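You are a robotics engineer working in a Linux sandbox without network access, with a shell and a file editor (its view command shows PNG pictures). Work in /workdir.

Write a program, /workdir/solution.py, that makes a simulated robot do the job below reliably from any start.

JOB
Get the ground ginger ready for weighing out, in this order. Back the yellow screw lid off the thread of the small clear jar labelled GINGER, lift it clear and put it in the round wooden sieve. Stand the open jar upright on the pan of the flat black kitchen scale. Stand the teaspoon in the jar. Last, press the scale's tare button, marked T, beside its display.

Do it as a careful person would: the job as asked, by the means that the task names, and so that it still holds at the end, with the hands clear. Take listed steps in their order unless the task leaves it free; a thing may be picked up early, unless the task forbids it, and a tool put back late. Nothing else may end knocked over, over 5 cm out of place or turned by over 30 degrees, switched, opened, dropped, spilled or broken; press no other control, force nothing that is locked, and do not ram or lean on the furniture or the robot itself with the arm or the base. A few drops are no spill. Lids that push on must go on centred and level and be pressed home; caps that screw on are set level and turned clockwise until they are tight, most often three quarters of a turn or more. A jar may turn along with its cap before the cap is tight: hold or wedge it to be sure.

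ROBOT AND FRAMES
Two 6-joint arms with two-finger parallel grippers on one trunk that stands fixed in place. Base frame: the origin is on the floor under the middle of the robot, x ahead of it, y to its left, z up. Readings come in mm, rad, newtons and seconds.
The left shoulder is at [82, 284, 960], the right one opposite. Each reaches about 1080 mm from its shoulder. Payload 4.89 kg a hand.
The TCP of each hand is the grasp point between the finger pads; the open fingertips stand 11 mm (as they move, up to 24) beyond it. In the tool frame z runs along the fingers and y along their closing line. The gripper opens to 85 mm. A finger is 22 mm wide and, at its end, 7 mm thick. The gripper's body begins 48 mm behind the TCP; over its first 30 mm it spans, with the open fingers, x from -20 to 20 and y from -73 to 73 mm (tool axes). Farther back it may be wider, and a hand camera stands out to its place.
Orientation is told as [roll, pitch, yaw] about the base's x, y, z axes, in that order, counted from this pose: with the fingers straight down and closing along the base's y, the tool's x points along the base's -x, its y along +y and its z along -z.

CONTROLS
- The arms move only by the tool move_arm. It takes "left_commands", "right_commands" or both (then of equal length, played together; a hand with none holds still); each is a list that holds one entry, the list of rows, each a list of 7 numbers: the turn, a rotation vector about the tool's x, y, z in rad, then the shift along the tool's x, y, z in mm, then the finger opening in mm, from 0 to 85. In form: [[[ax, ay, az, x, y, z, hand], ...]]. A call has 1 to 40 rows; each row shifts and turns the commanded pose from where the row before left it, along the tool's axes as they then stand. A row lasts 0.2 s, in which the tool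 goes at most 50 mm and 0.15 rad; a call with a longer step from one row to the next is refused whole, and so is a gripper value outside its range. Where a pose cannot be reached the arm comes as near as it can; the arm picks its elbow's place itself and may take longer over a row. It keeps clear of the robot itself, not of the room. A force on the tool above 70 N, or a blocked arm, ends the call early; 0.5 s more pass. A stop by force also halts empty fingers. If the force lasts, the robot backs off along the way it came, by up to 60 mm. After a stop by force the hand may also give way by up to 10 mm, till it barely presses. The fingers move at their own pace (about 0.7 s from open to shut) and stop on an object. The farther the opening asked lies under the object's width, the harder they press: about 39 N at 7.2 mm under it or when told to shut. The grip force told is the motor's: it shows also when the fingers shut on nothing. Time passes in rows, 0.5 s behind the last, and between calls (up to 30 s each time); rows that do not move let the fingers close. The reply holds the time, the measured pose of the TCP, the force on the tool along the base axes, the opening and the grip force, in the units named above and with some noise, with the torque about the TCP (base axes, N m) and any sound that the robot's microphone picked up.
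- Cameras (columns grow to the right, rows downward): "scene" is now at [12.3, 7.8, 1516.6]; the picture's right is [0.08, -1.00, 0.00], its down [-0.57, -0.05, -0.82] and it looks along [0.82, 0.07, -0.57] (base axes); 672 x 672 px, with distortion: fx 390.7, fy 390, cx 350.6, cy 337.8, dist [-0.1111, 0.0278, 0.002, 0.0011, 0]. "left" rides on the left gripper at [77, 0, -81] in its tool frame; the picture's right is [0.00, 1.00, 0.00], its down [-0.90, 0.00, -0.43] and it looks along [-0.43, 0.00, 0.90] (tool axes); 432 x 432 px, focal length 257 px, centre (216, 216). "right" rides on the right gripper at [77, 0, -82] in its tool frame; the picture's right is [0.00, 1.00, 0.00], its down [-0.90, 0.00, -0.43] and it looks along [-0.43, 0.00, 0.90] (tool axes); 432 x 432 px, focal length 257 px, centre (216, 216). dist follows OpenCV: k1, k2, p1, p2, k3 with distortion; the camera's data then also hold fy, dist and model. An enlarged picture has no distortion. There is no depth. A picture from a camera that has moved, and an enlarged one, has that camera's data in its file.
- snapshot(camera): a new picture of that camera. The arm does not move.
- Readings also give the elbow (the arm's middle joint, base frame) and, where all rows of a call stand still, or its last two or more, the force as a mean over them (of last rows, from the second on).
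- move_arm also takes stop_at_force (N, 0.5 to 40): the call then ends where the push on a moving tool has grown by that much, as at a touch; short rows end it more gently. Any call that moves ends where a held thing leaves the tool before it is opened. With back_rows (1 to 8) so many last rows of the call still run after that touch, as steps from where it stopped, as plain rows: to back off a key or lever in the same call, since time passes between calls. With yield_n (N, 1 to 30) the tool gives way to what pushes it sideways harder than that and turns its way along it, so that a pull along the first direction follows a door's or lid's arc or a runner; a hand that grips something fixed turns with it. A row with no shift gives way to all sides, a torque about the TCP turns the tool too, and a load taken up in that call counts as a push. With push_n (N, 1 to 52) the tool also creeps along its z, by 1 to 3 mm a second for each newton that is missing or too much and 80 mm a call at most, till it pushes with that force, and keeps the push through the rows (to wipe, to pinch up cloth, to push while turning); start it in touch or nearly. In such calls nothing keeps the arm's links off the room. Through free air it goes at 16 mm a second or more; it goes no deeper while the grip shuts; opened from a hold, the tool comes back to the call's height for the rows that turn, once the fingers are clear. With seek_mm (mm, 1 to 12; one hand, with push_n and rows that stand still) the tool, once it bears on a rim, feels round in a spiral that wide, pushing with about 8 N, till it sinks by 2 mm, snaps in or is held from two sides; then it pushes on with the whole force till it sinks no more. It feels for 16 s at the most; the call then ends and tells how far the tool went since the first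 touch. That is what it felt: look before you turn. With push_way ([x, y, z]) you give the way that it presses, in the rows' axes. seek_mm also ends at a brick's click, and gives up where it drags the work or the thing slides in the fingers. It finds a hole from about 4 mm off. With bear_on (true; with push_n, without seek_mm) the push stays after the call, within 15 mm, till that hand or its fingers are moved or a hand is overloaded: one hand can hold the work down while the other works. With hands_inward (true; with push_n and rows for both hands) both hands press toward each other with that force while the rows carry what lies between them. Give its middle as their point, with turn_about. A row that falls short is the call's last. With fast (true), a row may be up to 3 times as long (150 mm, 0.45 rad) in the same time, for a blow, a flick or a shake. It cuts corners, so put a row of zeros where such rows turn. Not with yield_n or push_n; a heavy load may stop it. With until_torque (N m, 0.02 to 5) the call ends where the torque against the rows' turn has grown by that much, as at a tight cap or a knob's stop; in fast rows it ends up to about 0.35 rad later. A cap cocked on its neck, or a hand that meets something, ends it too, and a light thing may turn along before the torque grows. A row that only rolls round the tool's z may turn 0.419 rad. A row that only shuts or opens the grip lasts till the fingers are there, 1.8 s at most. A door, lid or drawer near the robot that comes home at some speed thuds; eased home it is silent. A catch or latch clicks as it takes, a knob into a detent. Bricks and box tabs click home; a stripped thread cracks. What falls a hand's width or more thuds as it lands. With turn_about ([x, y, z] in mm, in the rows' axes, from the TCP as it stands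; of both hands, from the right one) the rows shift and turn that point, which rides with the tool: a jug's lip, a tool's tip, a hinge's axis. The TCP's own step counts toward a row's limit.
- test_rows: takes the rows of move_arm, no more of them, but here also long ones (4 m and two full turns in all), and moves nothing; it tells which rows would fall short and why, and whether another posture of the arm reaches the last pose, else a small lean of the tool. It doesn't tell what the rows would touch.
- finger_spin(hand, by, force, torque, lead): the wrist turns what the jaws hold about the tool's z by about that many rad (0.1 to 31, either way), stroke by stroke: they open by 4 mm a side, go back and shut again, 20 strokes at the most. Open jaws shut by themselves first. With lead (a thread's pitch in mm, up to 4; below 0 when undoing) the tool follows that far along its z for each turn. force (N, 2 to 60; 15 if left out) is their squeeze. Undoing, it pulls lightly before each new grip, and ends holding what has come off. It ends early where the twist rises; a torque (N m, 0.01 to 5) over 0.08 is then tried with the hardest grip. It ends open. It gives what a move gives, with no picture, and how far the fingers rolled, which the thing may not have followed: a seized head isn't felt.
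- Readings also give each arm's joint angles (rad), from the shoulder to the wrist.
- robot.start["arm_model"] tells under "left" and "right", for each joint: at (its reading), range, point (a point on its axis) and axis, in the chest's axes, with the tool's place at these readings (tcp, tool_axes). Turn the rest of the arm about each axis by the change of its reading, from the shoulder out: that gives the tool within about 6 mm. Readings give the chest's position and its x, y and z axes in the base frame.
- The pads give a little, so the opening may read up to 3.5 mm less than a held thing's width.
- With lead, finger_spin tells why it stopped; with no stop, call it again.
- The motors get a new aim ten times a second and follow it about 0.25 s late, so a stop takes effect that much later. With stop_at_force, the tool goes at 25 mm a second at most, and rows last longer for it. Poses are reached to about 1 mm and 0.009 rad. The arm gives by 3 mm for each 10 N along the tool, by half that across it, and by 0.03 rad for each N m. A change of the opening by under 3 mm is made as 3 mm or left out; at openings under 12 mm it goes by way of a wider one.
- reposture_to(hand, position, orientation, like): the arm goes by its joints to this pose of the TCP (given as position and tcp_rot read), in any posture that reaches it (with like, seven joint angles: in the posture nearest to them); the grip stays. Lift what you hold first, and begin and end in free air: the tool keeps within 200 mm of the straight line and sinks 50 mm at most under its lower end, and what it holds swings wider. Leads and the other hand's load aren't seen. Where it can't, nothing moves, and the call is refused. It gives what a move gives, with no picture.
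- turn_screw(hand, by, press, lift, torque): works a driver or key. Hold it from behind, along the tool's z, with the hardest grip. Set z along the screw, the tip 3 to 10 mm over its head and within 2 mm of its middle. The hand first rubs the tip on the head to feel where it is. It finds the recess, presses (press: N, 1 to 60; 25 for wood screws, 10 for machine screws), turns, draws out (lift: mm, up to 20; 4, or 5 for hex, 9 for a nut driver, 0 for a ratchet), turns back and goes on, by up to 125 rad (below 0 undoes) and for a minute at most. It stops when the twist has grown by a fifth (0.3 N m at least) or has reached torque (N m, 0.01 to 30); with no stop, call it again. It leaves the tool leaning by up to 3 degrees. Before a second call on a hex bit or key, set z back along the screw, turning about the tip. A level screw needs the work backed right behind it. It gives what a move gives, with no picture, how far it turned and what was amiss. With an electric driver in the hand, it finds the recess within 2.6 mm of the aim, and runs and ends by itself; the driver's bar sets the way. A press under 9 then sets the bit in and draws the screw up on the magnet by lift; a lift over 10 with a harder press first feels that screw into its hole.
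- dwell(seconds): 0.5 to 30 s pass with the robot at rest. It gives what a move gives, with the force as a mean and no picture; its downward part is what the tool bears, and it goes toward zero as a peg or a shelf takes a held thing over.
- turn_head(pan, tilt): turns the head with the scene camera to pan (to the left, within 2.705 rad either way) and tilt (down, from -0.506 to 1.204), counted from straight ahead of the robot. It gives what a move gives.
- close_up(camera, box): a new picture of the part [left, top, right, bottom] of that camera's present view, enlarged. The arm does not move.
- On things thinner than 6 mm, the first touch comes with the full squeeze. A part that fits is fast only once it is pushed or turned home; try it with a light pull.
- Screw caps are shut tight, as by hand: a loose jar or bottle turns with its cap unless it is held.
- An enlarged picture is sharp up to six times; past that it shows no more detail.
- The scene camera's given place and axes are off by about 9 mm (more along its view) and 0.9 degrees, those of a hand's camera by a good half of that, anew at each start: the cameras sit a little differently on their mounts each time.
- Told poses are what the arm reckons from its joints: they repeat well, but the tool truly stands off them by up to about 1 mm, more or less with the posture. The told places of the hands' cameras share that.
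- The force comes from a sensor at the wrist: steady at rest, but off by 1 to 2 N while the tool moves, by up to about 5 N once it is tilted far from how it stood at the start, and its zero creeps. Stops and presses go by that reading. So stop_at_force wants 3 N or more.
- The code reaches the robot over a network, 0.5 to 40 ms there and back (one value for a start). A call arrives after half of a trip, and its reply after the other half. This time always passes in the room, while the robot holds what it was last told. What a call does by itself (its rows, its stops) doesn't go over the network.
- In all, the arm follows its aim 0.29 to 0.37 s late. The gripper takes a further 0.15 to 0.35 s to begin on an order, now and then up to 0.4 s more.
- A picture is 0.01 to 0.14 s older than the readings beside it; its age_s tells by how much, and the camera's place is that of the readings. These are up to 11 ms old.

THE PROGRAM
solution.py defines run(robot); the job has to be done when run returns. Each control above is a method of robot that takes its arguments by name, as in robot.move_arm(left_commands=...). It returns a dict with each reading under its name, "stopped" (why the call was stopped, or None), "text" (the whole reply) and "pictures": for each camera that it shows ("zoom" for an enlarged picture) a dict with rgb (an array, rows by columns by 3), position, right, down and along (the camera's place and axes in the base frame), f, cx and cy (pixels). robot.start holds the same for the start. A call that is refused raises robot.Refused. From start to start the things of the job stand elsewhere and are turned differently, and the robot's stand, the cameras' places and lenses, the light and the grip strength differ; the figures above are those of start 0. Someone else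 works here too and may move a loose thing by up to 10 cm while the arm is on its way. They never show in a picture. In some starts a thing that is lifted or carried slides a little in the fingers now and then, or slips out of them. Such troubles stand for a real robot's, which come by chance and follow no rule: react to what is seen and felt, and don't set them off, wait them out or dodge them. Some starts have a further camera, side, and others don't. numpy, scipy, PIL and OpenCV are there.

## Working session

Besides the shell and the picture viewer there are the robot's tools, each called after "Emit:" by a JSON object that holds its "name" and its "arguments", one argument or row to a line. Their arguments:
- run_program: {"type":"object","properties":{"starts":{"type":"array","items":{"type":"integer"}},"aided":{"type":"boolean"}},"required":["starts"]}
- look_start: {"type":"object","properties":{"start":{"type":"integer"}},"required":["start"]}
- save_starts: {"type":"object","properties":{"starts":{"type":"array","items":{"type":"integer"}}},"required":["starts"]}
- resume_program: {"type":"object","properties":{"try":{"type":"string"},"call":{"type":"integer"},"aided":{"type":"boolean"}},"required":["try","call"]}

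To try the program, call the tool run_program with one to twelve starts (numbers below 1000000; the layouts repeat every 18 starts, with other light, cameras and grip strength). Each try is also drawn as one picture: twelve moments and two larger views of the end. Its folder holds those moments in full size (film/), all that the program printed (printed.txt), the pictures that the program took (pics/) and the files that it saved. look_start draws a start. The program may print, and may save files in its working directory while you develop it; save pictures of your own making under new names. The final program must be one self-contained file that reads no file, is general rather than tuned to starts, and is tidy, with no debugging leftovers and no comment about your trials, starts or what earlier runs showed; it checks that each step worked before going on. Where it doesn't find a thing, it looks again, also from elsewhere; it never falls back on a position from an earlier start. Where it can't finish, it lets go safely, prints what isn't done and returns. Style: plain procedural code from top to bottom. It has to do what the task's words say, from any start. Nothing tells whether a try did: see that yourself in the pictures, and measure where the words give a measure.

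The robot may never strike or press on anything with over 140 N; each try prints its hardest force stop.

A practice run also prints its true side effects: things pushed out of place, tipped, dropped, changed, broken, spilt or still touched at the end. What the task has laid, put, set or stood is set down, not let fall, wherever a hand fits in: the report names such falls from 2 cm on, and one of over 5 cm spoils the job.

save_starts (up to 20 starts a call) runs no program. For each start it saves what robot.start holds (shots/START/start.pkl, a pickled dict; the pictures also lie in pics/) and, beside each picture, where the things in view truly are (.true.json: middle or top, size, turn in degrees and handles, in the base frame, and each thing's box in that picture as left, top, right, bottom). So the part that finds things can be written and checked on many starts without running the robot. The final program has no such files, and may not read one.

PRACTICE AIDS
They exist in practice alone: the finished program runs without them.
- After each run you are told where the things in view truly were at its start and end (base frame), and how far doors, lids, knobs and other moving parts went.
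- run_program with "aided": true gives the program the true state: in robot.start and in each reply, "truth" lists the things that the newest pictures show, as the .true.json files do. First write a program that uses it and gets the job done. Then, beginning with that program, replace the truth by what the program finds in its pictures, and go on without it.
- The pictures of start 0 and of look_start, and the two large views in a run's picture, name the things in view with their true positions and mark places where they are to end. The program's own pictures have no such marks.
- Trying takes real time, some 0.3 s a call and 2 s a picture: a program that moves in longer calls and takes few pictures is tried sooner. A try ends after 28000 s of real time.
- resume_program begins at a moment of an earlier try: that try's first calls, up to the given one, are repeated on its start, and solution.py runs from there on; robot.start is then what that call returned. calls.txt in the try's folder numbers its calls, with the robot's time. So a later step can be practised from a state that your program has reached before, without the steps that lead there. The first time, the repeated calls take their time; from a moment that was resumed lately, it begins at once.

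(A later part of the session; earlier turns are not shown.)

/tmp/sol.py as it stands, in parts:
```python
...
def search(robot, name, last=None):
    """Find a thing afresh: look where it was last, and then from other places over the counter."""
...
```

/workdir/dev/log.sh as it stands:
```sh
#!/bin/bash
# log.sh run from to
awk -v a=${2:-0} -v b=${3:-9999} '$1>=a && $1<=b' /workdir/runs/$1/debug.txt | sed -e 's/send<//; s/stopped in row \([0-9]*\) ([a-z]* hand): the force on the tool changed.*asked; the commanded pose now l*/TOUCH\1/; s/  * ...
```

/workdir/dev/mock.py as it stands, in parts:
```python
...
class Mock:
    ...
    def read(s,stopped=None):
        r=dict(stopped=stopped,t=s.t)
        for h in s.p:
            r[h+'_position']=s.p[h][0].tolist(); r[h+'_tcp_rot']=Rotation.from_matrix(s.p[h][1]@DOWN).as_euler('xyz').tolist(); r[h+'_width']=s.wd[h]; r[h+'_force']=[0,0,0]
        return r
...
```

Emit:
{"name": "run_program", "arguments": {
  "starts": [8,19,36,37,38,39,40,41,42,45],
  "aided": true
}}

```text
start 8: the program ran to its end; ended at 225 s after 131 calls; force stops 0; side effects: none; picture: runs/017_start8/film.png
truly, at the start (base frame, mm): ginger jar middle [850.0, 324.0, 950.0], turned 172.0 degrees; screw lid of the ginger jar middle [850.0, 324.0, 996.0], turned 172.0 degrees; drum sieve middle [1026.0, 302.0, 931.0], turned 5.0 degrees; kitchen scale pan top [768.0, -100.0, 918.0], turned -90.0 degrees; teaspoon middle [768.0, 91.0, 907.0], turned -86.0 degrees; kitchen scale tare button middle [664.0, -155.0, 919.0], slid to -0.0 (shut 0.0, open 2.0); sponge middle [650.0, 280.0, 916.0]
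truly, at the end (base frame, mm): ginger jar middle [769.0, -100.0, 968.0], turned 132.0 degrees; screw lid of the ginger jar middle [1029.0, 302.0, 923.0], turned 40.0 degrees; drum sieve middle [1026.0, 302.0, 931.0], turned 5.0 degrees; kitchen scale pan top [768.0, -100.0, 918.0], turned -90.0 degrees; teaspoon middle [784.0, -103.0, 993.0], turned 155.0 degrees; kitchen scale tare button middle [664.0, -155.0, 919.0], slid to -0.0 (shut 0.0, open 2.0); sponge middle [650.0, 280.0, 916.0]; mug middle [680.0, -380.0, 947.0], turned -160.0 degrees; batch card middle [650.0, 470.0, 901.0], turned -88.0 degrees; rubber stamp middle [820.0, 420.0, 939.0], turned -80.0 degrees; ink pad middle [634.0, 660.0, 906.0], turned 0.0 degrees; kitchen scale middle [750.0, -100.0, 909.0], turned -90.0 degrees; desk fan vanes middle [915.0, 613.0, 1165.0], turned to 0.0 degrees (shut 0.0, open 180.0); lid of the ink pad middle [706.0, 660.0, 905.0], turned to 180.0 degrees (shut 0.0, open 180.0)
truly, parts that move: kitchen scale tare button slides from 0 (shut) to 2 (open) mm: -0 at the start, -0 to 1.5 on the way, -0 at the end; desk fan vanes turns from 0 (shut) to 180 (open) degrees: 0 at the start, 0 to 0 on the way, 0 at the end; desk fan speed dial turns from 0 (shut) to 120 (open) degrees: 0 at the start, 0 to 0 on the way, 0 at the end; top drawer slides from 0 (shut) to 455 (open) mm: 0 at the start, 0 to 0 on the way, 0 at the end; second drawer slides from 0 (shut) to 455 (open) mm: 0 at the start, 0 to 0 on the way, 0 at the end; lid of the ink pad turns from 0 (shut) to 180 (open) degrees: 180 at the start, 180 to 180 on the way, 180 at the end
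Done: find the things.
Done: unscrew the lid.
Done: put the lid in the sieve.
Done: stand the jar on the scale.
Done: stand the spoon in the jar.
Done: press the tare button.

start 19: the program ran to its end; ended at 207 s after 119 calls; force stops 0; side effects: none; picture: runs/017_start19/film.png
truly, at the start (base frame, mm): ginger jar middle [800.0, 111.0, 950.0], turned -102.0 degrees; screw lid of the ginger jar middle [800.0, 111.0, 996.0], turned -102.0 degrees; drum sieve middle [894.0, 320.0, 931.0], turned 6.0 degrees; kitchen scale pan top [768.0, -50.0, 918.0], turned -90.0 degrees; teaspoon middle [671.0, 130.0, 907.0], turned -116.0 degrees; kitchen scale tare button middle [664.0, -105.0, 919.0], slid to -0.0 (shut 0.0, open 2.0); sponge middle [650.0, 330.0, 916.0]
truly, at the end (base frame, mm): ginger jar middle [769.0, -50.0, 968.0], turned -111.0 degrees; screw lid of the ginger jar middle [894.0, 320.0, 923.0], turned 155.0 degrees; drum sieve middle [894.0, 320.0, 931.0], turned 6.0 degrees; kitchen scale pan top [768.0, -50.0, 918.0], turned -90.0 degrees; teaspoon middle [782.0, -51.0, 989.0], turned 167.0 degrees; kitchen scale tare button middle [664.0, -105.0, 919.0], slid to -0.0 (shut 0.0, open 2.0); sponge middle [650.0, 330.0, 916.0]; mug middle [680.0, -330.0, 947.0], turned -160.0 degrees; batch card middle [650.0, 520.0, 901.0], turned -88.0 degrees; rubber stamp middle [820.0, 470.0, 939.0], turned -80.0 degrees; kitchen scale middle [750.0, -50.0, 909.0], turned -90.0 degrees; ink pad middle [634.0, 710.0, 906.0], turned 0.0 degrees
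truly, parts that move: kitchen scale tare button slides from 0 (shut) to 2 (open) mm: -0 at the start, -0 to 1.5 on the way, -0 at the end; kettle lid turns from 0 (shut) to 82 (open) degrees: -0 at the start, -0 to -0 on the way, -0 at the end; desk fan vanes turns from 0 (shut) to 180 (open) degrees: 0 at the start, 0 to 0 on the way, 0 at the end; top drawer slides from 0 (shut) to 455 (open) mm: 0 at the start, 0 to 0 on the way, 0 at the end; left cupboard door turns from 0 (shut) to 108 (open) degrees: 0 at the start, 0 to 0 on the way, 0 at the end
Done: find the things.
Done: unscrew the lid.
Done: put the lid in the sieve.
Done: stand the jar on the scale.
Done: stand the spoon in the jar.
Done: press the tare button.

start 36: the program ran to its end; ended at 210 s after 116 calls; force stops 0; side effects: none; picture: runs/017_start36/film.png
truly, at the start (base frame, mm): ginger jar middle [836.0, 183.0, 950.0], turned 94.0 degrees; screw lid of the ginger jar middle [836.0, 183.0, 996.0], turned 94.0 degrees; drum sieve middle [1017.0, 248.0, 931.0], turned 97.0 degrees; kitchen scale pan top [818.0, -150.0, 918.0], turned -90.0 degrees; teaspoon middle [659.0, 26.0, 907.0], turned 148.0 degrees; phone stand middle [-1370.0, 1642.0, 895.0], turned 58.0 degrees; kitchen scale tare button middle [714.0, -205.0, 919.0], slid to -0.0 (shut 0.0, open 2.0); sponge middle [700.0, 230.0, 916.0]; batch card middle [700.0, 420.0, 901.0], turned -88.0 degrees
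truly, at the end (base frame, mm): ginger jar middle [819.0, -152.0, 968.0], turned 76.0 degrees; screw lid of the ginger jar middle [1017.0, 250.0, 923.0], turned -13.0 degrees; drum sieve middle [1017.0, 248.0, 931.0], turned 97.0 degrees; kitchen scale pan top [818.0, -150.0, 918.0], turned -90.0 degrees; teaspoon middle [824.0, -165.0, 991.0], turned 118.0 degrees; phone stand middle [-1370.0, 1642.0, 895.0], turned 58.0 degrees; kitchen scale tare button middle [714.0, -205.0, 919.0], slid to -0.0 (shut 0.0, open 2.0); batch card middle [700.0, 420.0, 901.0], turned -88.0 degrees; sponge middle [700.0, 230.0, 916.0]; mug middle [730.0, -430.0, 947.0], turned -160.0 degrees; ink pad middle [684.0, 610.0, 906.0], turned 0.0 degrees; rubber stamp middle [870.0, 370.0, 939.0], turned -80.0 degrees; lid of the ink pad middle [756.0, 610.0, 905.0], turned to 180.0 degrees (shut 0.0, open 180.0); kitchen scale middle [800.0, -150.0, 909.0], turned -90.0 degrees; desk fan vanes middle [965.0, 563.0, 1165.0], turned to 0.0 degrees (shut 0.0, open 180.0)
truly, parts that move: kitchen scale tare button slides from 0 (shut) to 2 (open) mm: -0 at the start, -0 to 1.7 on the way, -0 at the end; desk fan vanes turns from 0 (shut) to 180 (open) degrees: 0 at the start, 0 to 0 on the way, 0 at the end; lid of the ink pad turns from 0 (shut) to 180 (open) degrees: 180 at the start, 180 to 180 on the way, 180 at the end; desk fan speed dial turns from 0 (shut) to 120 (open) degrees: 0 at the start, 0 to 0 on the way, 0 at the end; left cupboard door turns from 0 (shut) to 108 (open) degrees: 0 at the start, 0 to 0 on the way, 0 at the end; top drawer slides from 0 (shut) to 455 (open) mm: 0 at the start, 0 to 0 on the way, 0 at the end
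Done: find the things.
Done: unscrew the lid.
Done: put the lid in the sieve.
Done: stand the jar on the scale.
Done: stand the spoon in the jar.
Done: press the tare button.

start 37: the program ran to its end; ended at 198 s after 114 calls; force stops 0; side effects: none; picture: runs/017_start37/film.png
truly, at the start (base frame, mm): ginger jar middle [800.0, 111.0, 950.0], turned -102.0 degrees; screw lid of the ginger jar middle [800.0, 111.0, 996.0], turned -102.0 degrees; drum sieve middle [894.0, 320.0, 931.0], turned 6.0 degrees; kitchen scale pan top [768.0, -50.0, 918.0], turned -90.0 degrees; teaspoon middle [671.0, 130.0, 907.0], turned -116.0 degrees; phone stand middle [-1422.0, 1569.0, 895.0], turned -147.0 degrees; kitchen scale tare button middle [664.0, -105.0, 919.0], slid to -0.0 (shut 0.0, open 2.0); mug middle [680.0, -330.0, 947.0], turned -160.0 degrees; kitchen scale middle [750.0, -50.0, 909.0], turned -90.0 degrees
truly, at the end (base frame, mm): ginger jar middle [770.0, -50.0, 968.0], turned -116.0 degrees; screw lid of the ginger jar middle [895.0, 320.0, 923.0], turned 155.0 degrees; drum sieve middle [894.0, 320.0, 931.0], turned 6.0 degrees; kitchen scale pan top [768.0, -50.0, 918.0], turned -90.0 degrees; teaspoon middle [782.0, -53.0, 991.0], turned 154.0 degrees; phone stand middle [-1422.0, 1569.0, 895.0], turned -147.0 degrees; kitchen scale tare button middle [664.0, -105.0, 919.0], slid to -0.0 (shut 0.0, open 2.0); sponge middle [650.0, 330.0, 916.0]; mug middle [680.0, -330.0, 947.0], turned -160.0 degrees; batch card middle [650.0, 520.0, 901.0], turned -88.0 degrees; rubber stamp middle [820.0, 470.0, 939.0], turned -80.0 degrees; kitchen scale middle [750.0, -50.0, 909.0], turned -90.0 degrees; ink pad middle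 [634.0, 710.0, 906.0], turned 0.0 degrees
truly, parts that move: kitchen scale tare button slides from 0 (shut) to 2 (open) mm: -0 at the start, -0 to 1.5 on the way, -0 at the end; kettle lid turns from 0 (shut) to 82 (open) degrees: -0 at the start, -0 to -0 on the way, -0 at the end; desk fan vanes turns from 0 (shut) to 180 (open) degrees: 0 at the start, 0 to 0 on the way, 0 at the end
Done: find the things.
Done: unscrew the lid.
Done: put the lid in the sieve.
Done: stand the jar on the scale.
Done: stand the spoon in the jar.
Done: press the tare button.

start 38: the program ran to its end; ended at 197 s after 114 calls; force stops 0; side effects: none; picture: runs/017_start38/film.png
truly, at the start (base frame, mm): ginger jar middle [821.0, 183.0, 950.0], turned 77.0 degrees; screw lid of the ginger jar middle [821.0, 183.0, 996.0], turned 77.0 degrees; drum sieve middle [997.0, 291.0, 931.0], turned 169.0 degrees; kitchen scale pan top [768.0, -100.0, 918.0], turned -90.0 degrees; teaspoon middle [683.0, 131.0, 907.0], turned 119.0 degrees; phone stand middle [-1426.0, 1536.0, 895.0], turned 2.0 degrees; kitchen scale tare button middle [664.0, -155.0, 919.0], slid to -0.0 (shut 0.0, open 2.0); sponge middle [650.0, 280.0, 916.0]
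truly, at the end (base frame, mm): ginger jar middle [769.0, -101.0, 968.0], turned 61.0 degrees; screw lid of the ginger jar middle [998.0, 291.0, 923.0], turned -29.0 degrees; drum sieve middle [997.0, 291.0, 931.0], turned 169.0 degrees; kitchen scale pan top [768.0, -100.0, 918.0], turned -90.0 degrees; teaspoon middle [772.0, -115.0, 992.0], turned 118.0 degrees; phone stand middle [-1426.0, 1536.0, 895.0], turned 2.0 degrees; kitchen scale tare button middle [664.0, -155.0, 919.0], slid to -0.0 (shut 0.0, open 2.0); sponge middle [650.0, 280.0, 916.0]; mug middle [680.0, -380.0, 947.0], turned -160.0 degrees; batch card middle [650.0, 470.0, 901.0], turned -88.0 degrees; rubber stamp middle [820.0, 420.0, 939.0], turned -80.0 degrees; ink pad middle [634.0, 660.0, 906.0], turned 0.0 degrees; kitchen scale middle [750.0, -100.0, 909.0], turned -90.0 degrees; desk fan vanes middle [915.0, 613.0, 1165.0], turned to 0.0 degrees (shut 0.0, open 180.0); lid of the ink pad middle [706.0, 660.0, 905.0], turned to 180.0 degrees (shut 0.0, open 180.0)
truly, parts that move: kitchen scale tare button slides from 0 (shut) to 2 (open) mm: -0 at the start, -0 to 1.7 on the way, -0 at the end; desk fan vanes turns from 0 (shut) to 180 (open) degrees: 0 at the start, 0 to 0 on the way, 0 at the end; lid of the ink pad turns from 0 (shut) to 180 (open) degrees: 180 at the start, 180 to 180 on the way, 180 at the end; desk fan speed dial turns from 0 (shut) to 120 (open) degrees: 0 at the start, 0 to 0 on the way, 0 at the end
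Done: find the things.
Done: unscrew the lid.
Done: put the lid in the sieve.
Done: stand the jar on the scale.
Done: stand the spoon in the jar.
Done: press the tare button.

start 39: the program ran to its end; ended at 210 s after 113 calls; force stops 0; side effects: none; picture: runs/017_start39/film.png
truly, at the start (base frame, mm): ginger jar middle [765.0, 198.0, 950.0], turned -93.0 degrees; screw lid of the ginger jar middle [765.0, 198.0, 996.0], turned -93.0 degrees; drum sieve middle [988.0, 250.0, 931.0], turned -6.0 degrees; kitchen scale pan top [768.0, -150.0, 918.0], turned -90.0 degrees; teaspoon middle [740.0, 1.0, 907.0], turned 36.0 degrees; phone stand middle [-1510.0, 1580.0, 895.0], turned -174.0 degrees; kitchen scale tare button middle [664.0, -205.0, 919.0], slid to -0.0 (shut 0.0, open 2.0); sponge middle [650.0, 230.0, 916.0]
truly, at the end (base frame, mm): ginger jar middle [768.0, -150.0, 968.0], turned -123.0 degrees; screw lid of the ginger jar middle [990.0, 252.0, 923.0], turned 147.0 degrees; drum sieve middle [988.0, 250.0, 931.0], turned -6.0 degrees; kitchen scale pan top [768.0, -150.0, 918.0], turned -90.0 degrees; teaspoon middle [780.0, -156.0, 992.0], turned 134.0 degrees; phone stand middle [-1510.0, 1580.0, 895.0], turned -174.0 degrees; kitchen scale tare button middle [664.0, -205.0, 919.0], slid to -0.0 (shut 0.0, open 2.0); batch card middle [650.0, 420.0, 901.0], turned -88.0 degrees; sponge middle [650.0, 230.0, 916.0]; mug middle [680.0, -430.0, 947.0], turned -160.0 degrees; rubber stamp middle [820.0, 370.0, 939.0], turned -80.0 degrees; ink pad middle [634.0, 610.0, 906.0], turned 0.0 degrees; kitchen scale middle [750.0, -150.0, 909.0], turned -90.0 degrees; lid of the ink pad middle [706.0, 610.0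, 905.0], turned to 180.0 degrees (shut 0.0, open 180.0); desk fan vanes middle [915.0, 563.0, 1165.0], turned to 0.0 degrees (shut 0.0, open 180.0)
truly, parts that move: kitchen scale tare button slides from 0 (shut) to 2 (open) mm: -0 at the start, -0 to 1.5 on the way, -0 at the end; desk fan vanes turns from 0 (shut) to 180 (open) degrees: 0 at the start, 0 to 0 on the way, 0 at the end; lid of the ink pad turns from 0 (shut) to 180 (open) degrees: 180 at the start, 180 to 180 on the way, 180 at the end; desk fan speed dial turns from 0 (shut) to 120 (open) degrees: 0 at the start, 0 to 0 on the way, 0 at the end; left cupboard door turns from 0 (shut) to 108 (open) degrees: 0 at the start, 0 to 0 on the way, 0 at the end
Done: find the things.
Done: unscrew the lid.
Done: put the lid in the sieve.
Done: stand the jar on the scale.
Done: stand the spoon in the jar.
Done: press the tare button.

start 40: the program ran to its end; ended at 187 s after 114 calls; force stops 0; side effects: none; picture: runs/017_start40/film.png
truly, at the start (base frame, mm): ginger jar middle [843.0, 136.0, 950.0], turned 70.0 degrees; screw lid of the ginger jar middle [843.0, 136.0, 996.0], turned 70.0 degrees; drum sieve middle [930.0, 330.0, 931.0], turned 0.0 degrees; kitchen scale pan top [768.0, -50.0, 918.0], turned -90.0 degrees; teaspoon middle [615.0, 138.0, 907.0], turned 74.0 degrees; phone stand middle [-1489.0, 1615.0, 895.0], turned 8.0 degrees; kitchen scale tare button middle [664.0, -105.0, 919.0], slid to -0.0 (shut 0.0, open 2.0); sponge middle [650.0, 330.0, 916.0]
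truly, at the end (base frame, mm): ginger jar middle [770.0, -50.0, 968.0], turned 63.0 degrees; screw lid of the ginger jar middle [931.0, 332.0, 923.0], turned -30.0 degrees; drum sieve middle [930.0, 330.0, 931.0], turned 0.0 degrees; kitchen scale pan top [768.0, -50.0, 918.0], turned -90.0 degrees; teaspoon middle [779.0, -60.0, 991.0], turned 142.0 degrees; phone stand middle [-1489.0, 1615.0, 895.0], turned 8.0 degrees; kitchen scale tare button middle [664.0, -105.0, 919.0], slid to -0.0 (shut 0.0, open 2.0); sponge middle [650.0, 330.0, 916.0]; mug middle [680.0, -330.0, 947.0], turned -160.0 degrees; batch card middle [650.0, 520.0, 901.0], turned -88.0 degrees; rubber stamp middle [820.0, 470.0, 939.0], turned -80.0 degrees; kitchen scale middle [750.0, -50.0, 909.0], turned -90.0 degrees; ink pad middle [634.0, 710.0, 906.0], turned 0.0 degrees
truly, parts that move: kitchen scale tare button slides from 0 (shut) to 2 (open) mm: -0 at the start, -0 to 1.7 on the way, -0 at the end; kettle lid turns from 0 (shut) to 82 (open) degrees: -0 at the start, -0 to -0 on the way, -0 at the end; desk fan vanes turns from 0 (shut) to 180 (open) degrees: 0 at the start, 0 to 0 on the way, 0 at the end; left cupboard door turns from 0 (shut) to 108 (open) degrees: 0 at the start, 0 to 0 on the way, 0 at the end
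Done: find the things.
Done: unscrew the lid.
Done: put the lid in the sieve.
Done: stand the jar on the scale.
Done: stand the spoon in the jar.
Done: press the tare button.

start 41: the program ran to its end; ended at 227 s after 131 calls; force stops 0; side effects: none; picture: runs/017_start41/film.png
truly, at the start (base frame, mm): ginger jar middle [832.0, 81.0, 950.0], turned -123.0 degrees; screw lid of the ginger jar middle [832.0, 81.0, 996.0], turned -123.0 degrees; drum sieve middle [930.0, 230.0, 931.0], turned 0.0 degrees; kitchen scale pan top [768.0, -150.0, 918.0], turned -90.0 degrees; teaspoon middle [617.0, 27.0, 907.0], turned 121.0 degrees; phone stand middle [-1518.0, 1534.0, 895.0], turned -173.0 degrees; kitchen scale tare button middle [664.0, -205.0, 919.0], slid to -0.0 (shut 0.0, open 2.0); sponge middle [650.0, 230.0, 916.0]
truly, at the end (base frame, mm): ginger jar middle [767.0, -151.0, 968.0], turned -139.0 degrees; screw lid of the ginger jar middle [930.0, 229.0, 923.0], turned 129.0 degrees; drum sieve middle [930.0, 230.0, 931.0], turned 0.0 degrees; kitchen scale pan top [768.0, -150.0, 918.0], turned -90.0 degrees; teaspoon middle [779.0, -158.0, 990.0], turned 141.0 degrees; phone stand middle [-1518.0, 1534.0, 895.0], turned -173.0 degrees; kitchen scale tare button middle [664.0, -205.0, 919.0], slid to -0.0 (shut 0.0, open 2.0); batch card middle [650.0, 420.0, 901.0], turned -88.0 degrees; sponge middle [650.0, 230.0, 916.0]; mug middle [680.0, -430.0, 947.0], turned -160.0 degrees; rubber stamp middle [820.0, 370.0, 939.0], turned -80.0 degrees; ink pad middle [634.0, 610.0, 906.0], turned 0.0 degrees; kitchen scale middle [750.0, -150.0, 909.0], turned -90.0 degrees; desk fan vanes middle [915.0, 563.0, 1165.0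], turned to 0.0 degrees (shut 0.0, open 180.0); lid of the ink pad middle [706.0, 610.0, 905.0], turned to 180.0 degrees (shut 0.0, open 180.0)
truly, parts that move: kitchen scale tare button slides from 0 (shut) to 2 (open) mm: -0 at the start, -0 to 1.6 on the way, -0 at the end; desk fan vanes turns from 0 (shut) to 180 (open) degrees: 0 at the start, 0 to 0 on the way, 0 at the end; lid of the ink pad turns from 0 (shut) to 180 (open) degrees: 180 at the start, 180 to 180 on the way, 180 at the end; desk fan speed dial turns from 0 (shut) to 120 (open) degrees: 0 at the start, 0 to 0 on the way, 0 at the end; left cupboard door turns from 0 (shut) to 108 (open) degrees: 0 at the start, 0 to 0 on the way, 0 at the end
Done: find the things.
Done: unscrew the lid.
Done: put the lid in the sieve.
Done: stand the jar on the scale.
Done: stand the spoon in the jar.
Done: press the tare button.

start 42: the program ran to its end; ended at 235 s after 138 calls; force stops 0; side effects: none; picture: runs/017_start42/film.png
truly, at the start (base frame, mm): ginger jar middle [659.0, 49.0, 950.0], turned 14.0 degrees; screw lid of the ginger jar middle [659.0, 49.0, 996.0], turned 14.0 degrees; drum sieve middle [873.0, 268.0, 931.0], turned -96.0 degrees; kitchen scale pan top [768.0, -100.0, 918.0], turned -90.0 degrees; teaspoon middle [640.0, 120.0, 907.0], turned 0.0 degrees; phone stand middle [-1337.0, 1820.0, 895.0], turned 155.0 degrees; kitchen scale tare button middle [664.0, -155.0, 919.0], slid to -0.0 (shut 0.0, open 2.0); sponge middle [650.0, 280.0, 916.0]; batch card middle [650.0, 470.0, 901.0], turned -88.0 degrees
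truly, at the end (base frame, mm): ginger jar middle [769.0, -104.0, 968.0], turned -5.0 degrees; screw lid of the ginger jar middle [875.0, 268.0, 923.0], turned -95.0 degrees; drum sieve middle [873.0, 268.0, 931.0], turned -96.0 degrees; kitchen scale pan top [768.0, -100.0, 918.0], turned -90.0 degrees; teaspoon middle [778.0, -112.0, 990.0], turned 131.0 degrees; phone stand middle [-1337.0, 1820.0, 895.0], turned 155.0 degrees; kitchen scale tare button middle [664.0, -155.0, 919.0], slid to -0.0 (shut 0.0, open 2.0); sponge middle [650.0, 280.0, 916.0]; mug middle [680.0, -380.0, 947.0], turned -160.0 degrees; batch card middle [650.0, 470.0, 901.0], turned -88.0 degrees; rubber stamp middle [820.0, 420.0, 939.0], turned -80.0 degrees; ink pad middle [634.0, 660.0, 906.0], turned 0.0 degrees; kitchen scale middle [750.0, -100.0, 909.0], turned -90.0 degrees; desk fan vanes middle [915.0, 613.0, 1165.0], turned to 0.0 degrees (shut 0.0, open 180.0); lid of the ink pad middle [706.0, 660.0, 905.0], turned to 180.0 degrees (shut 0.0, open 180.0)
truly, parts that move: kitchen scale tare button slides from 0 (shut) to 2 (open) mm: -0 at the start, -0 to 1.6 on the way, -0 at the end; desk fan vanes turns from 0 (shut) to 180 (open) degrees: 0 at the start, 0 to 0 on the way, 0 at the end; lid of the ink pad turns from 0 (shut) to 180 (open) degrees: 180 at the start, 180 to 180 on the way, 180 at the end; desk fan speed dial turns from 0 (shut) to 120 (open) degrees: 0 at the start, 0 to 0 on the way, 0 at the end
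Done: find the things.
Done: unscrew the lid.
Done: put the lid in the sieve.
Done: stand the jar on the scale.
Done: stand the spoon in the jar.
Done: press the tare button.

start 45: the program ran to its end; ended at 210 s after 114 calls; force stops 0; side effects: none; picture: runs/017_start45/film.png
truly, at the start (base frame, mm): ginger jar middle [823.0, 118.0, 950.0], turned -132.0 degrees; screw lid of the ginger jar middle [823.0, 118.0, 996.0], turned -132.0 degrees; drum sieve middle [930.0, 280.0, 931.0], turned 0.0 degrees; kitchen scale pan top [768.0, -100.0, 918.0], turned -90.0 degrees; teaspoon middle [648.0, 85.0, 907.0], turned 4.0 degrees; phone stand middle [-1379.0, 1818.0, 895.0], turned 100.0 degrees; kitchen scale tare button middle [664.0, -155.0, 919.0], slid to -0.0 (shut 0.0, open 2.0)
truly, at the end (base frame, mm): ginger jar middle [767.0, -100.0, 968.0], turned -143.0 degrees; screw lid of the ginger jar middle [928.0, 280.0, 923.0], turned 124.0 degrees; drum sieve middle [930.0, 280.0, 931.0], turned 0.0 degrees; kitchen scale pan top [768.0, -100.0, 918.0], turned -90.0 degrees; teaspoon middle [776.0, -107.0, 989.0], turned 147.0 degrees; phone stand middle [-1379.0, 1818.0, 895.0], turned 100.0 degrees; kitchen scale tare button middle [664.0, -155.0, 919.0], slid to -0.0 (shut 0.0, open 2.0); sponge middle [650.0, 280.0, 916.0]; mug middle [680.0, -380.0, 947.0], turned -160.0 degrees; batch card middle [650.0, 470.0, 901.0], turned -88.0 degrees; rubber stamp middle [820.0, 420.0, 939.0], turned -80.0 degrees; ink pad middle [634.0, 660.0, 906.0], turned 0.0 degrees; kitchen scale middle [750.0, -100.0, 909.0], turned -90.0 degrees; desk fan vanes middle [915.0, 613.0, 1165.0], turned to 0.0 degrees (shut 0.0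, open 180.0); lid of the ink pad middle [706.0, 660.0, 905.0], turned to 180.0 degrees (shut 0.0, open 180.0)
truly, parts that move: kitchen scale tare button slides from 0 (shut) to 2 (open) mm: -0 at the start, -0 to 1.6 on the way, -0 at the end; desk fan vanes turns from 0 (shut) to 180 (open) degrees: 0 at the start, 0 to 0 on the way, 0 at the end; lid of the ink pad turns from 0 (shut) to 180 (open) degrees: 180 at the start, 180 to 180 on the way, 180 at the end; left cupboard door turns from 0 (shut) to 108 (open) degrees: 0 at the start, 0 to 0 on the way, 0 at the end
Done: find the things.
Done: unscrew the lid.
Done: put the lid in the sieve.
Done: stand the jar on the scale.
Done: stand the spoon in the jar.
Done: press the tare button.
```

```bash
cd /workdir; cat > dev/brief.py <<'E'
import sys,re,glob
for f in sorted(glob.glob(f'/workdir/runs/{sys.argv[1]}*/debug.txt')):
    L=open(f).read().split('\n'); out=[]; low={}; last={}
    for l in L:
        w=l.split()
        if len(w)<4: continue
        if w[2]=='find':
            m=re.search(r'(None|\]) ((?:-?\d\.\d\d ?)+)',l); s=list(map(float,m.group(2).split()))
            if 'None' in l.split('true')[0]:
                if not (w[3]=='spoon' and re.search(r'tilt ([5-9]\d|1\d\d)',l)): out.append(f'{w[0]}:no-{w[3]}{s}')
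                else: out.append(f'(injar{s})')
            else:
                low[w[3]]=min(low.get(w[3],9),s[0])
                e=re.search(r'err (\S+)',l)
                if e and float(e.group(1))>5: out.append(f'{w[0]}:err-{w[3]} {e.group(1)}')
                xy=list(map(float,re.search(r'\[(.*?)\]',l).group(1).split()))[:2]
                if w[3] in last and abs(xy[0]-last[w[3]][0])+abs(xy[1]-last[w[3]][1])>10 and w[3] not in('lid',): out.append(f'{w[0]}:moved-{w[3]}')
                last[w[3]]=xy
        elif w[2]=='likeness': out.append('L'+w[3])
        elif w[2]=='writing': out.append('W'+w[3])
        elif 'heard' in l and 'press_tare' not in l: out.append(w[0]+':'+l.split('heard')[1][:30])
        elif 'stopped' in l and ('close_in' in l or 'lower_spoon' in l.split('[')[0][:60]) : out.append(w[0]+':bump')
        elif w[2]=='choose' and 'free_route' not in l and 'opening' not in l and float(w[-1])<5: out.append(f'{w[0]}:tight-{w[3].split("<")[0]}{w[-1]}')
        elif w[2]=='choose' and 'free_route' in l and float(w[-1])<5: out.append(f'{w[0]}:route{w[-1]}')
    print(f.split('/')[-2],len([l for l in L if 'take_jar' in l and 'R grip' in l]),' '.join(out),'|',' '.join(f'{k} {v}' for k,v in low.items()))
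E
python dev/brief.py 017
```

```text
017_start19 0 L0.98 L0.95 85:moved-spoon L0.99 (injar[0.4, 0.26]) L0.31 W28.0 | lid 0.77 sieve 0.61 scale 0.57 spoon 0.78 jar 0.99
017_start36 0 L0.99 L0.97 84:err-spoon 5.5 88:err-spoon 6.8 L0.99 (injar[0.39, 0.29]) L0.12 W28.0 | lid 0.74 sieve 0.67 scale 0.65 spoon 0.7 jar 0.58
017_start37 0 L0.98 L0.97 L0.98 (injar[0.35, 0.29]) L0.34 W28.0 | lid 0.73 sieve 0.55 scale 0.55 spoon 0.8 jar 1.0
017_start38 0 L0.96 L0.96 L0.99 (injar[0.45, 0.26]) L0.23 W28.5 | lid 0.69 sieve 0.7 scale 0.58 spoon 0.78 jar 0.91
017_start39 0 L0.96 L0.95 L0.99 (injar[0.42, 0.24]) L0.13 W28.0 | lid 0.75 sieve 0.72 scale 0.68 spoon 0.82 jar 0.98
017_start40 0 L0.99 L0.98 L0.98 (injar[0.36, 0.25]) L0.31 W28.0 | lid 0.69 sieve 0.64 scale 0.55 spoon 0.85 jar 0.95
017_start41 0 L0.99 L0.98 L1.00 (injar[0.45, 0.28]) L0.21 W28.0 | lid 0.57 sieve 0.57 scale 0.69 spoon 0.84 jar 0.95
017_start42 0 L0.24 L0.99 L0.98 104:moved-jar L0.99 (injar[0.4, 0.38]) L0.25 W28.5 | lid 0.72 sieve 0.6 scale 0.61 spoon 0.71 jar 0.94
017_start45 0 L0.97 L0.99 L0.99 (injar[0.41, 0.3]) L0.21 W28.5 | lid 0.67 sieve 0.61 scale 0.6 spoon 0.77 jar 0.96
017_start8 0 L0.97 L0.85 L0.99 (injar[0.47, 0.21]) L0.21 W28.0 | lid 0.76 sieve 0.71 scale 0.59 spoon 0.76 jar 0.92
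```

```bash
cd /workdir; dev/log.sh 017_start42 64 92 | grep -v choose; dev/log.sh 017_start8 83 91| grep -v choose; dev/log.sh 017_start36 76 96 | grep -v choose;  dev/log.sh 017_start19 79 88 | grep -v choose
```

```text
 64 106.6 L move<travel [560.9 380.8 1199.9] F [-0.4 -0.3 1.8] w 80.0 
 66 109.8 R move<carry_jar_to_pan [661.8 49.1 993.2] F [-0.8 -0.7 -1.9] w 70.4 
 67 111.2 likeness 0.24
 68 111.2 R move<carry_jar_to_pan [661.8 49.1 993.2] F [-0.8 -0.8 -1.7] w 70.4 
 69 112.1 R move<set_down [662.3 49.5 981.1] F [-0.6 -0.5 0.8] w 70.4 TOUCH6
 70 113.8 R grip<let_go [662.3 49.5 981.1] F [-1.1 -0.6 -0.1] w 85.2 
 71 115.0 R move<let_go [572.5 -20.3 1016.6] F [-0.8 -0.5 -0.7] w 85.2 
 72 117.1 R move<travel [519.9 -290.2 1201.2] F [-0.9 0. -0.3] w 85.2 
 73 119.6 L move<travel [631.7 39.1 1153.4] F [-1.1 -0.3 1.7] w 80.0 
 74 122.2 find scale left [752.1 -103. 360. ] 0.85 0.69 true [750.0, -100.0, 909.0] tilt 0 err 3.7
 74 122.2 find jar left [660.2 48.2 0. ] 0.97 1.00 true [659.0, 48.0, 950.0] tilt 0 err 1.2
 75 122.2 L move<travel [629.2 39. 1165.3] F [-0.6 -1.1 1.1] w 80.0 
 77 123.7 R move<travel [570.9 -23. 990.5] F [-1. -0.9 -0.3] w 85.2 
 78 126.2 find jar left [660.4 49.1 0. ] 0.96 1.00 true [659.0, 48.0, 950.0] tilt 0 err 1.8
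 79 126.2 R move<close_in [596.9 -0.1 978.6] F [-0.9 -0.6 -0.7] w 85.2 
 80 128.4 find jar left [660.1 49.1 0. ] 0.96 1.00 true [659.0, 48.0, 950.0] tilt 0 err 1.5
 81 128.4 R move<close_in [618.8 16.6 970.4] F [-1.3 -0.9 -0.5] w 85.2 
 82 130.3 find jar left [660.1 49.1 0. ] 0.97 0.99 true [659.0, 48.0, 950.0] tilt 0 err 1.5
 83 130.3 R move<close_in [641.4 34.5 960.8] F [-1.6 -0.7 -0.2] w 85.2 
 84 132.2 find jar left [660.2 49.1 0. ] 0.98 1.00 true [659.0, 48.0, 950.0] tilt 0 err 1.7
 85 132.2 R move<close_in [660.1 49.2 953.1] F [-1.3 -0.5 -0.6] w 85.2 
 86 134.0 find jar left [660.6 48.8 0. ] 0.98 0.99 true [659.0, 48.0, 950.0] tilt 0 err 1.8
 87 134.0 R move<take_jar [660.3 48.8 953.1] F [-1.3 -0.5 -0.4] w 85.2 
 88 134.9 R grip<take_jar [660.5 48.8 953.1] F [-1.3 -0.5 -0.4] w 69.6 
 89 137.0 L move<travel [559.2 379.7 1200.8] F [-0.1 -1.3 1.5] w 80.0 
 91 139.6 R move<carry_jar_to_pan [660.5 48.6 993.3] F [-1. -0.9 -2.1] w 69.6 
 92 140.9 likeness 0.99
 84 135.9 R move<carry_jar_to_pan [748. 226.6 991.3] F [-1.6 1.5 0.3] w 67.6 
 85 137.2 likeness 0.97
 86 137.2 R move<carry_jar_to_pan [760.3 33.2 991.3] F [-1.5 1.5 0.7] w 67.6 
 87 140.6 likeness 0.85
 88 140.6 R move<carry_jar_to_pan [768.5 -100.2 991.6] F [-0.6 1.1 0.2] w 67.6 
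 89 143.1 L move<travel [751.3 -73.4 1191.5] F [0.2 0.5 -1.2] w 80.0 
 90 151.5 find scale left [749.3 -99.2 -0.2] 0.59 0.76 true [750.0, -100.0, 909.0] tilt 0 err 1.0
 91 151.5 R move<set_down [768.8 -99.9 970.2] F [-0.3 1.4 3.7] w 67.6 
 76 134.1 R grip<let_go [817.2 -151. 970.9] F [-3.8 2.6 0.3] w 85.3 
 77 135.5 R move<let_go [709.2 -189.5 1008. ] F [-3.5 2.3 0.1] w 85.3 
 78 137.3 R move<travel [520.7 -289. 1202. ] F [-3.2 2. 0. ] w 85.3 
 79 139.6 L move<travel [775.9 -74.9 1138.6] F [-0.6 0.2 -0.1] w 80.1 
 80 140.6 find scale left [798.3 -150. -0.1] 0.85 1.04 true [800.0, -150.0, 909.0] tilt 0 err 1.7
 80 140.6 find jar left [817.8 -151.2 18. ] 0.58 0.85 true [819.0, -152.0, 968.0] tilt 0 err 1.4
 82 140.6 L grip<pick_up_spoon [776. -74.7 1138.3] F [-0.2 0.2 -0.2] w 30.4 
 83 143.0 L move<travel [701.5 -1.9 1012.3] F [0.5 0.2 0.3] w 30.4 
 84 147.9 find spoon left [662.9 22.1 146. ] 0.84 0.80 true [659.0, 26.0, 907.0] tilt 0 err 5.5
 85 147.9 L move<close_in [695.2 1.2 983.2] F [0.2 0.5 1. ] w 30.4 
 86 150.4 find spoon left [662. 22.5 145.3] 0.84 0.82 true [659.0, 26.0, 907.0] tilt 0 err 4.6
 87 150.4 L move<close_in [688.2 5.7 961.3] F [0.6 0.4 0.8] w 30.4 
 88 152.8 find spoon left [663.2 20.6 145.5] 0.84 0.82 true [659.0, 26.0, 907.0] tilt 0 err 6.8
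 89 152.8 L move<close_in [683.5 7.6 937.4] F [0.2 1. 0.6] w 30.4 
 90 155.1 find spoon left [661.7 22. 145.8] 0.70 0.62 true [659.0, 26.0, 907.0] tilt 0 err 4.8
 91 155.1 L move<pick_up_spoon [679.3 10. 926. ] F [-0.3 0.1 1.4] w 30.4 TOUCH9i
 92 158.2 L grip<pick_up_spoon [679.5 10.1 926.7] F [0. 0.4 2.4] w 7.5 
 93 159.7 L move<pick_up_spoon [679.8 10. 965.3] F [0.2 0.4 -0.8] w 7.5 
 94 161.1 L move<travel [589. 42.3 1100.6] F [0.4 0.7 -0.2] w 7.5 
 95 162.8 L move<travel [589.1 43.3 1101.9] F [-0.2 0.5 -0.7] w 7.5 
 96 165.9 L move<travel [803.4 -140.7 1146.9] F [-0.3 1.3 -0.7] w 7.5 
 79 133.1 find scale left [749.7 -49.3 360.1] 0.82 1.17 true [750.0, -50.0, 909.0] tilt 0 err 0.7
 79 133.1 find jar left [771.1 -49.8 18. ] 0.99 1.00 true [769.0, -50.0, 968.0] tilt 0 err 2.1
 81 133.1 L grip<pick_up_spoon [737.5 -60.1 1153. ] F [-0.3 -0.2 -0.4] w 29.7 
 82 135.4 L move<travel [698.7 186.6 1007.5] F [-0.4 1.8 0.7] w 29.7 
 83 142.3 find spoon left [672.1 129.7 244.2] 0.89 0.85 true [671.0, 130.0, 907.0] tilt 0 err 1.1
 84 142.3 L move<close_in [692.7 173.2 980.4] F [0.1 1.4 0.5] w 29.7 
 85 144.9 find spoon left [604.2 90.8 239.1] 0.82 0.73 true [602.0, 89.0, 907.0] tilt 18 err 2.8
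 86 144.9 L move<close_in [697.8 184.5 1007.8] F [-0.6 0.9 -0.1] w 29.7 
 87 146.6 find spoon left [603.8 90.3 239.4] 0.83 0.75 true [602.0, 89.0, 907.0] tilt 18 err 2.2
 88 146.6 L move<travel [634.4 143.2 1007.3] F [0. 1.2 -0.2] w 29.7 
```

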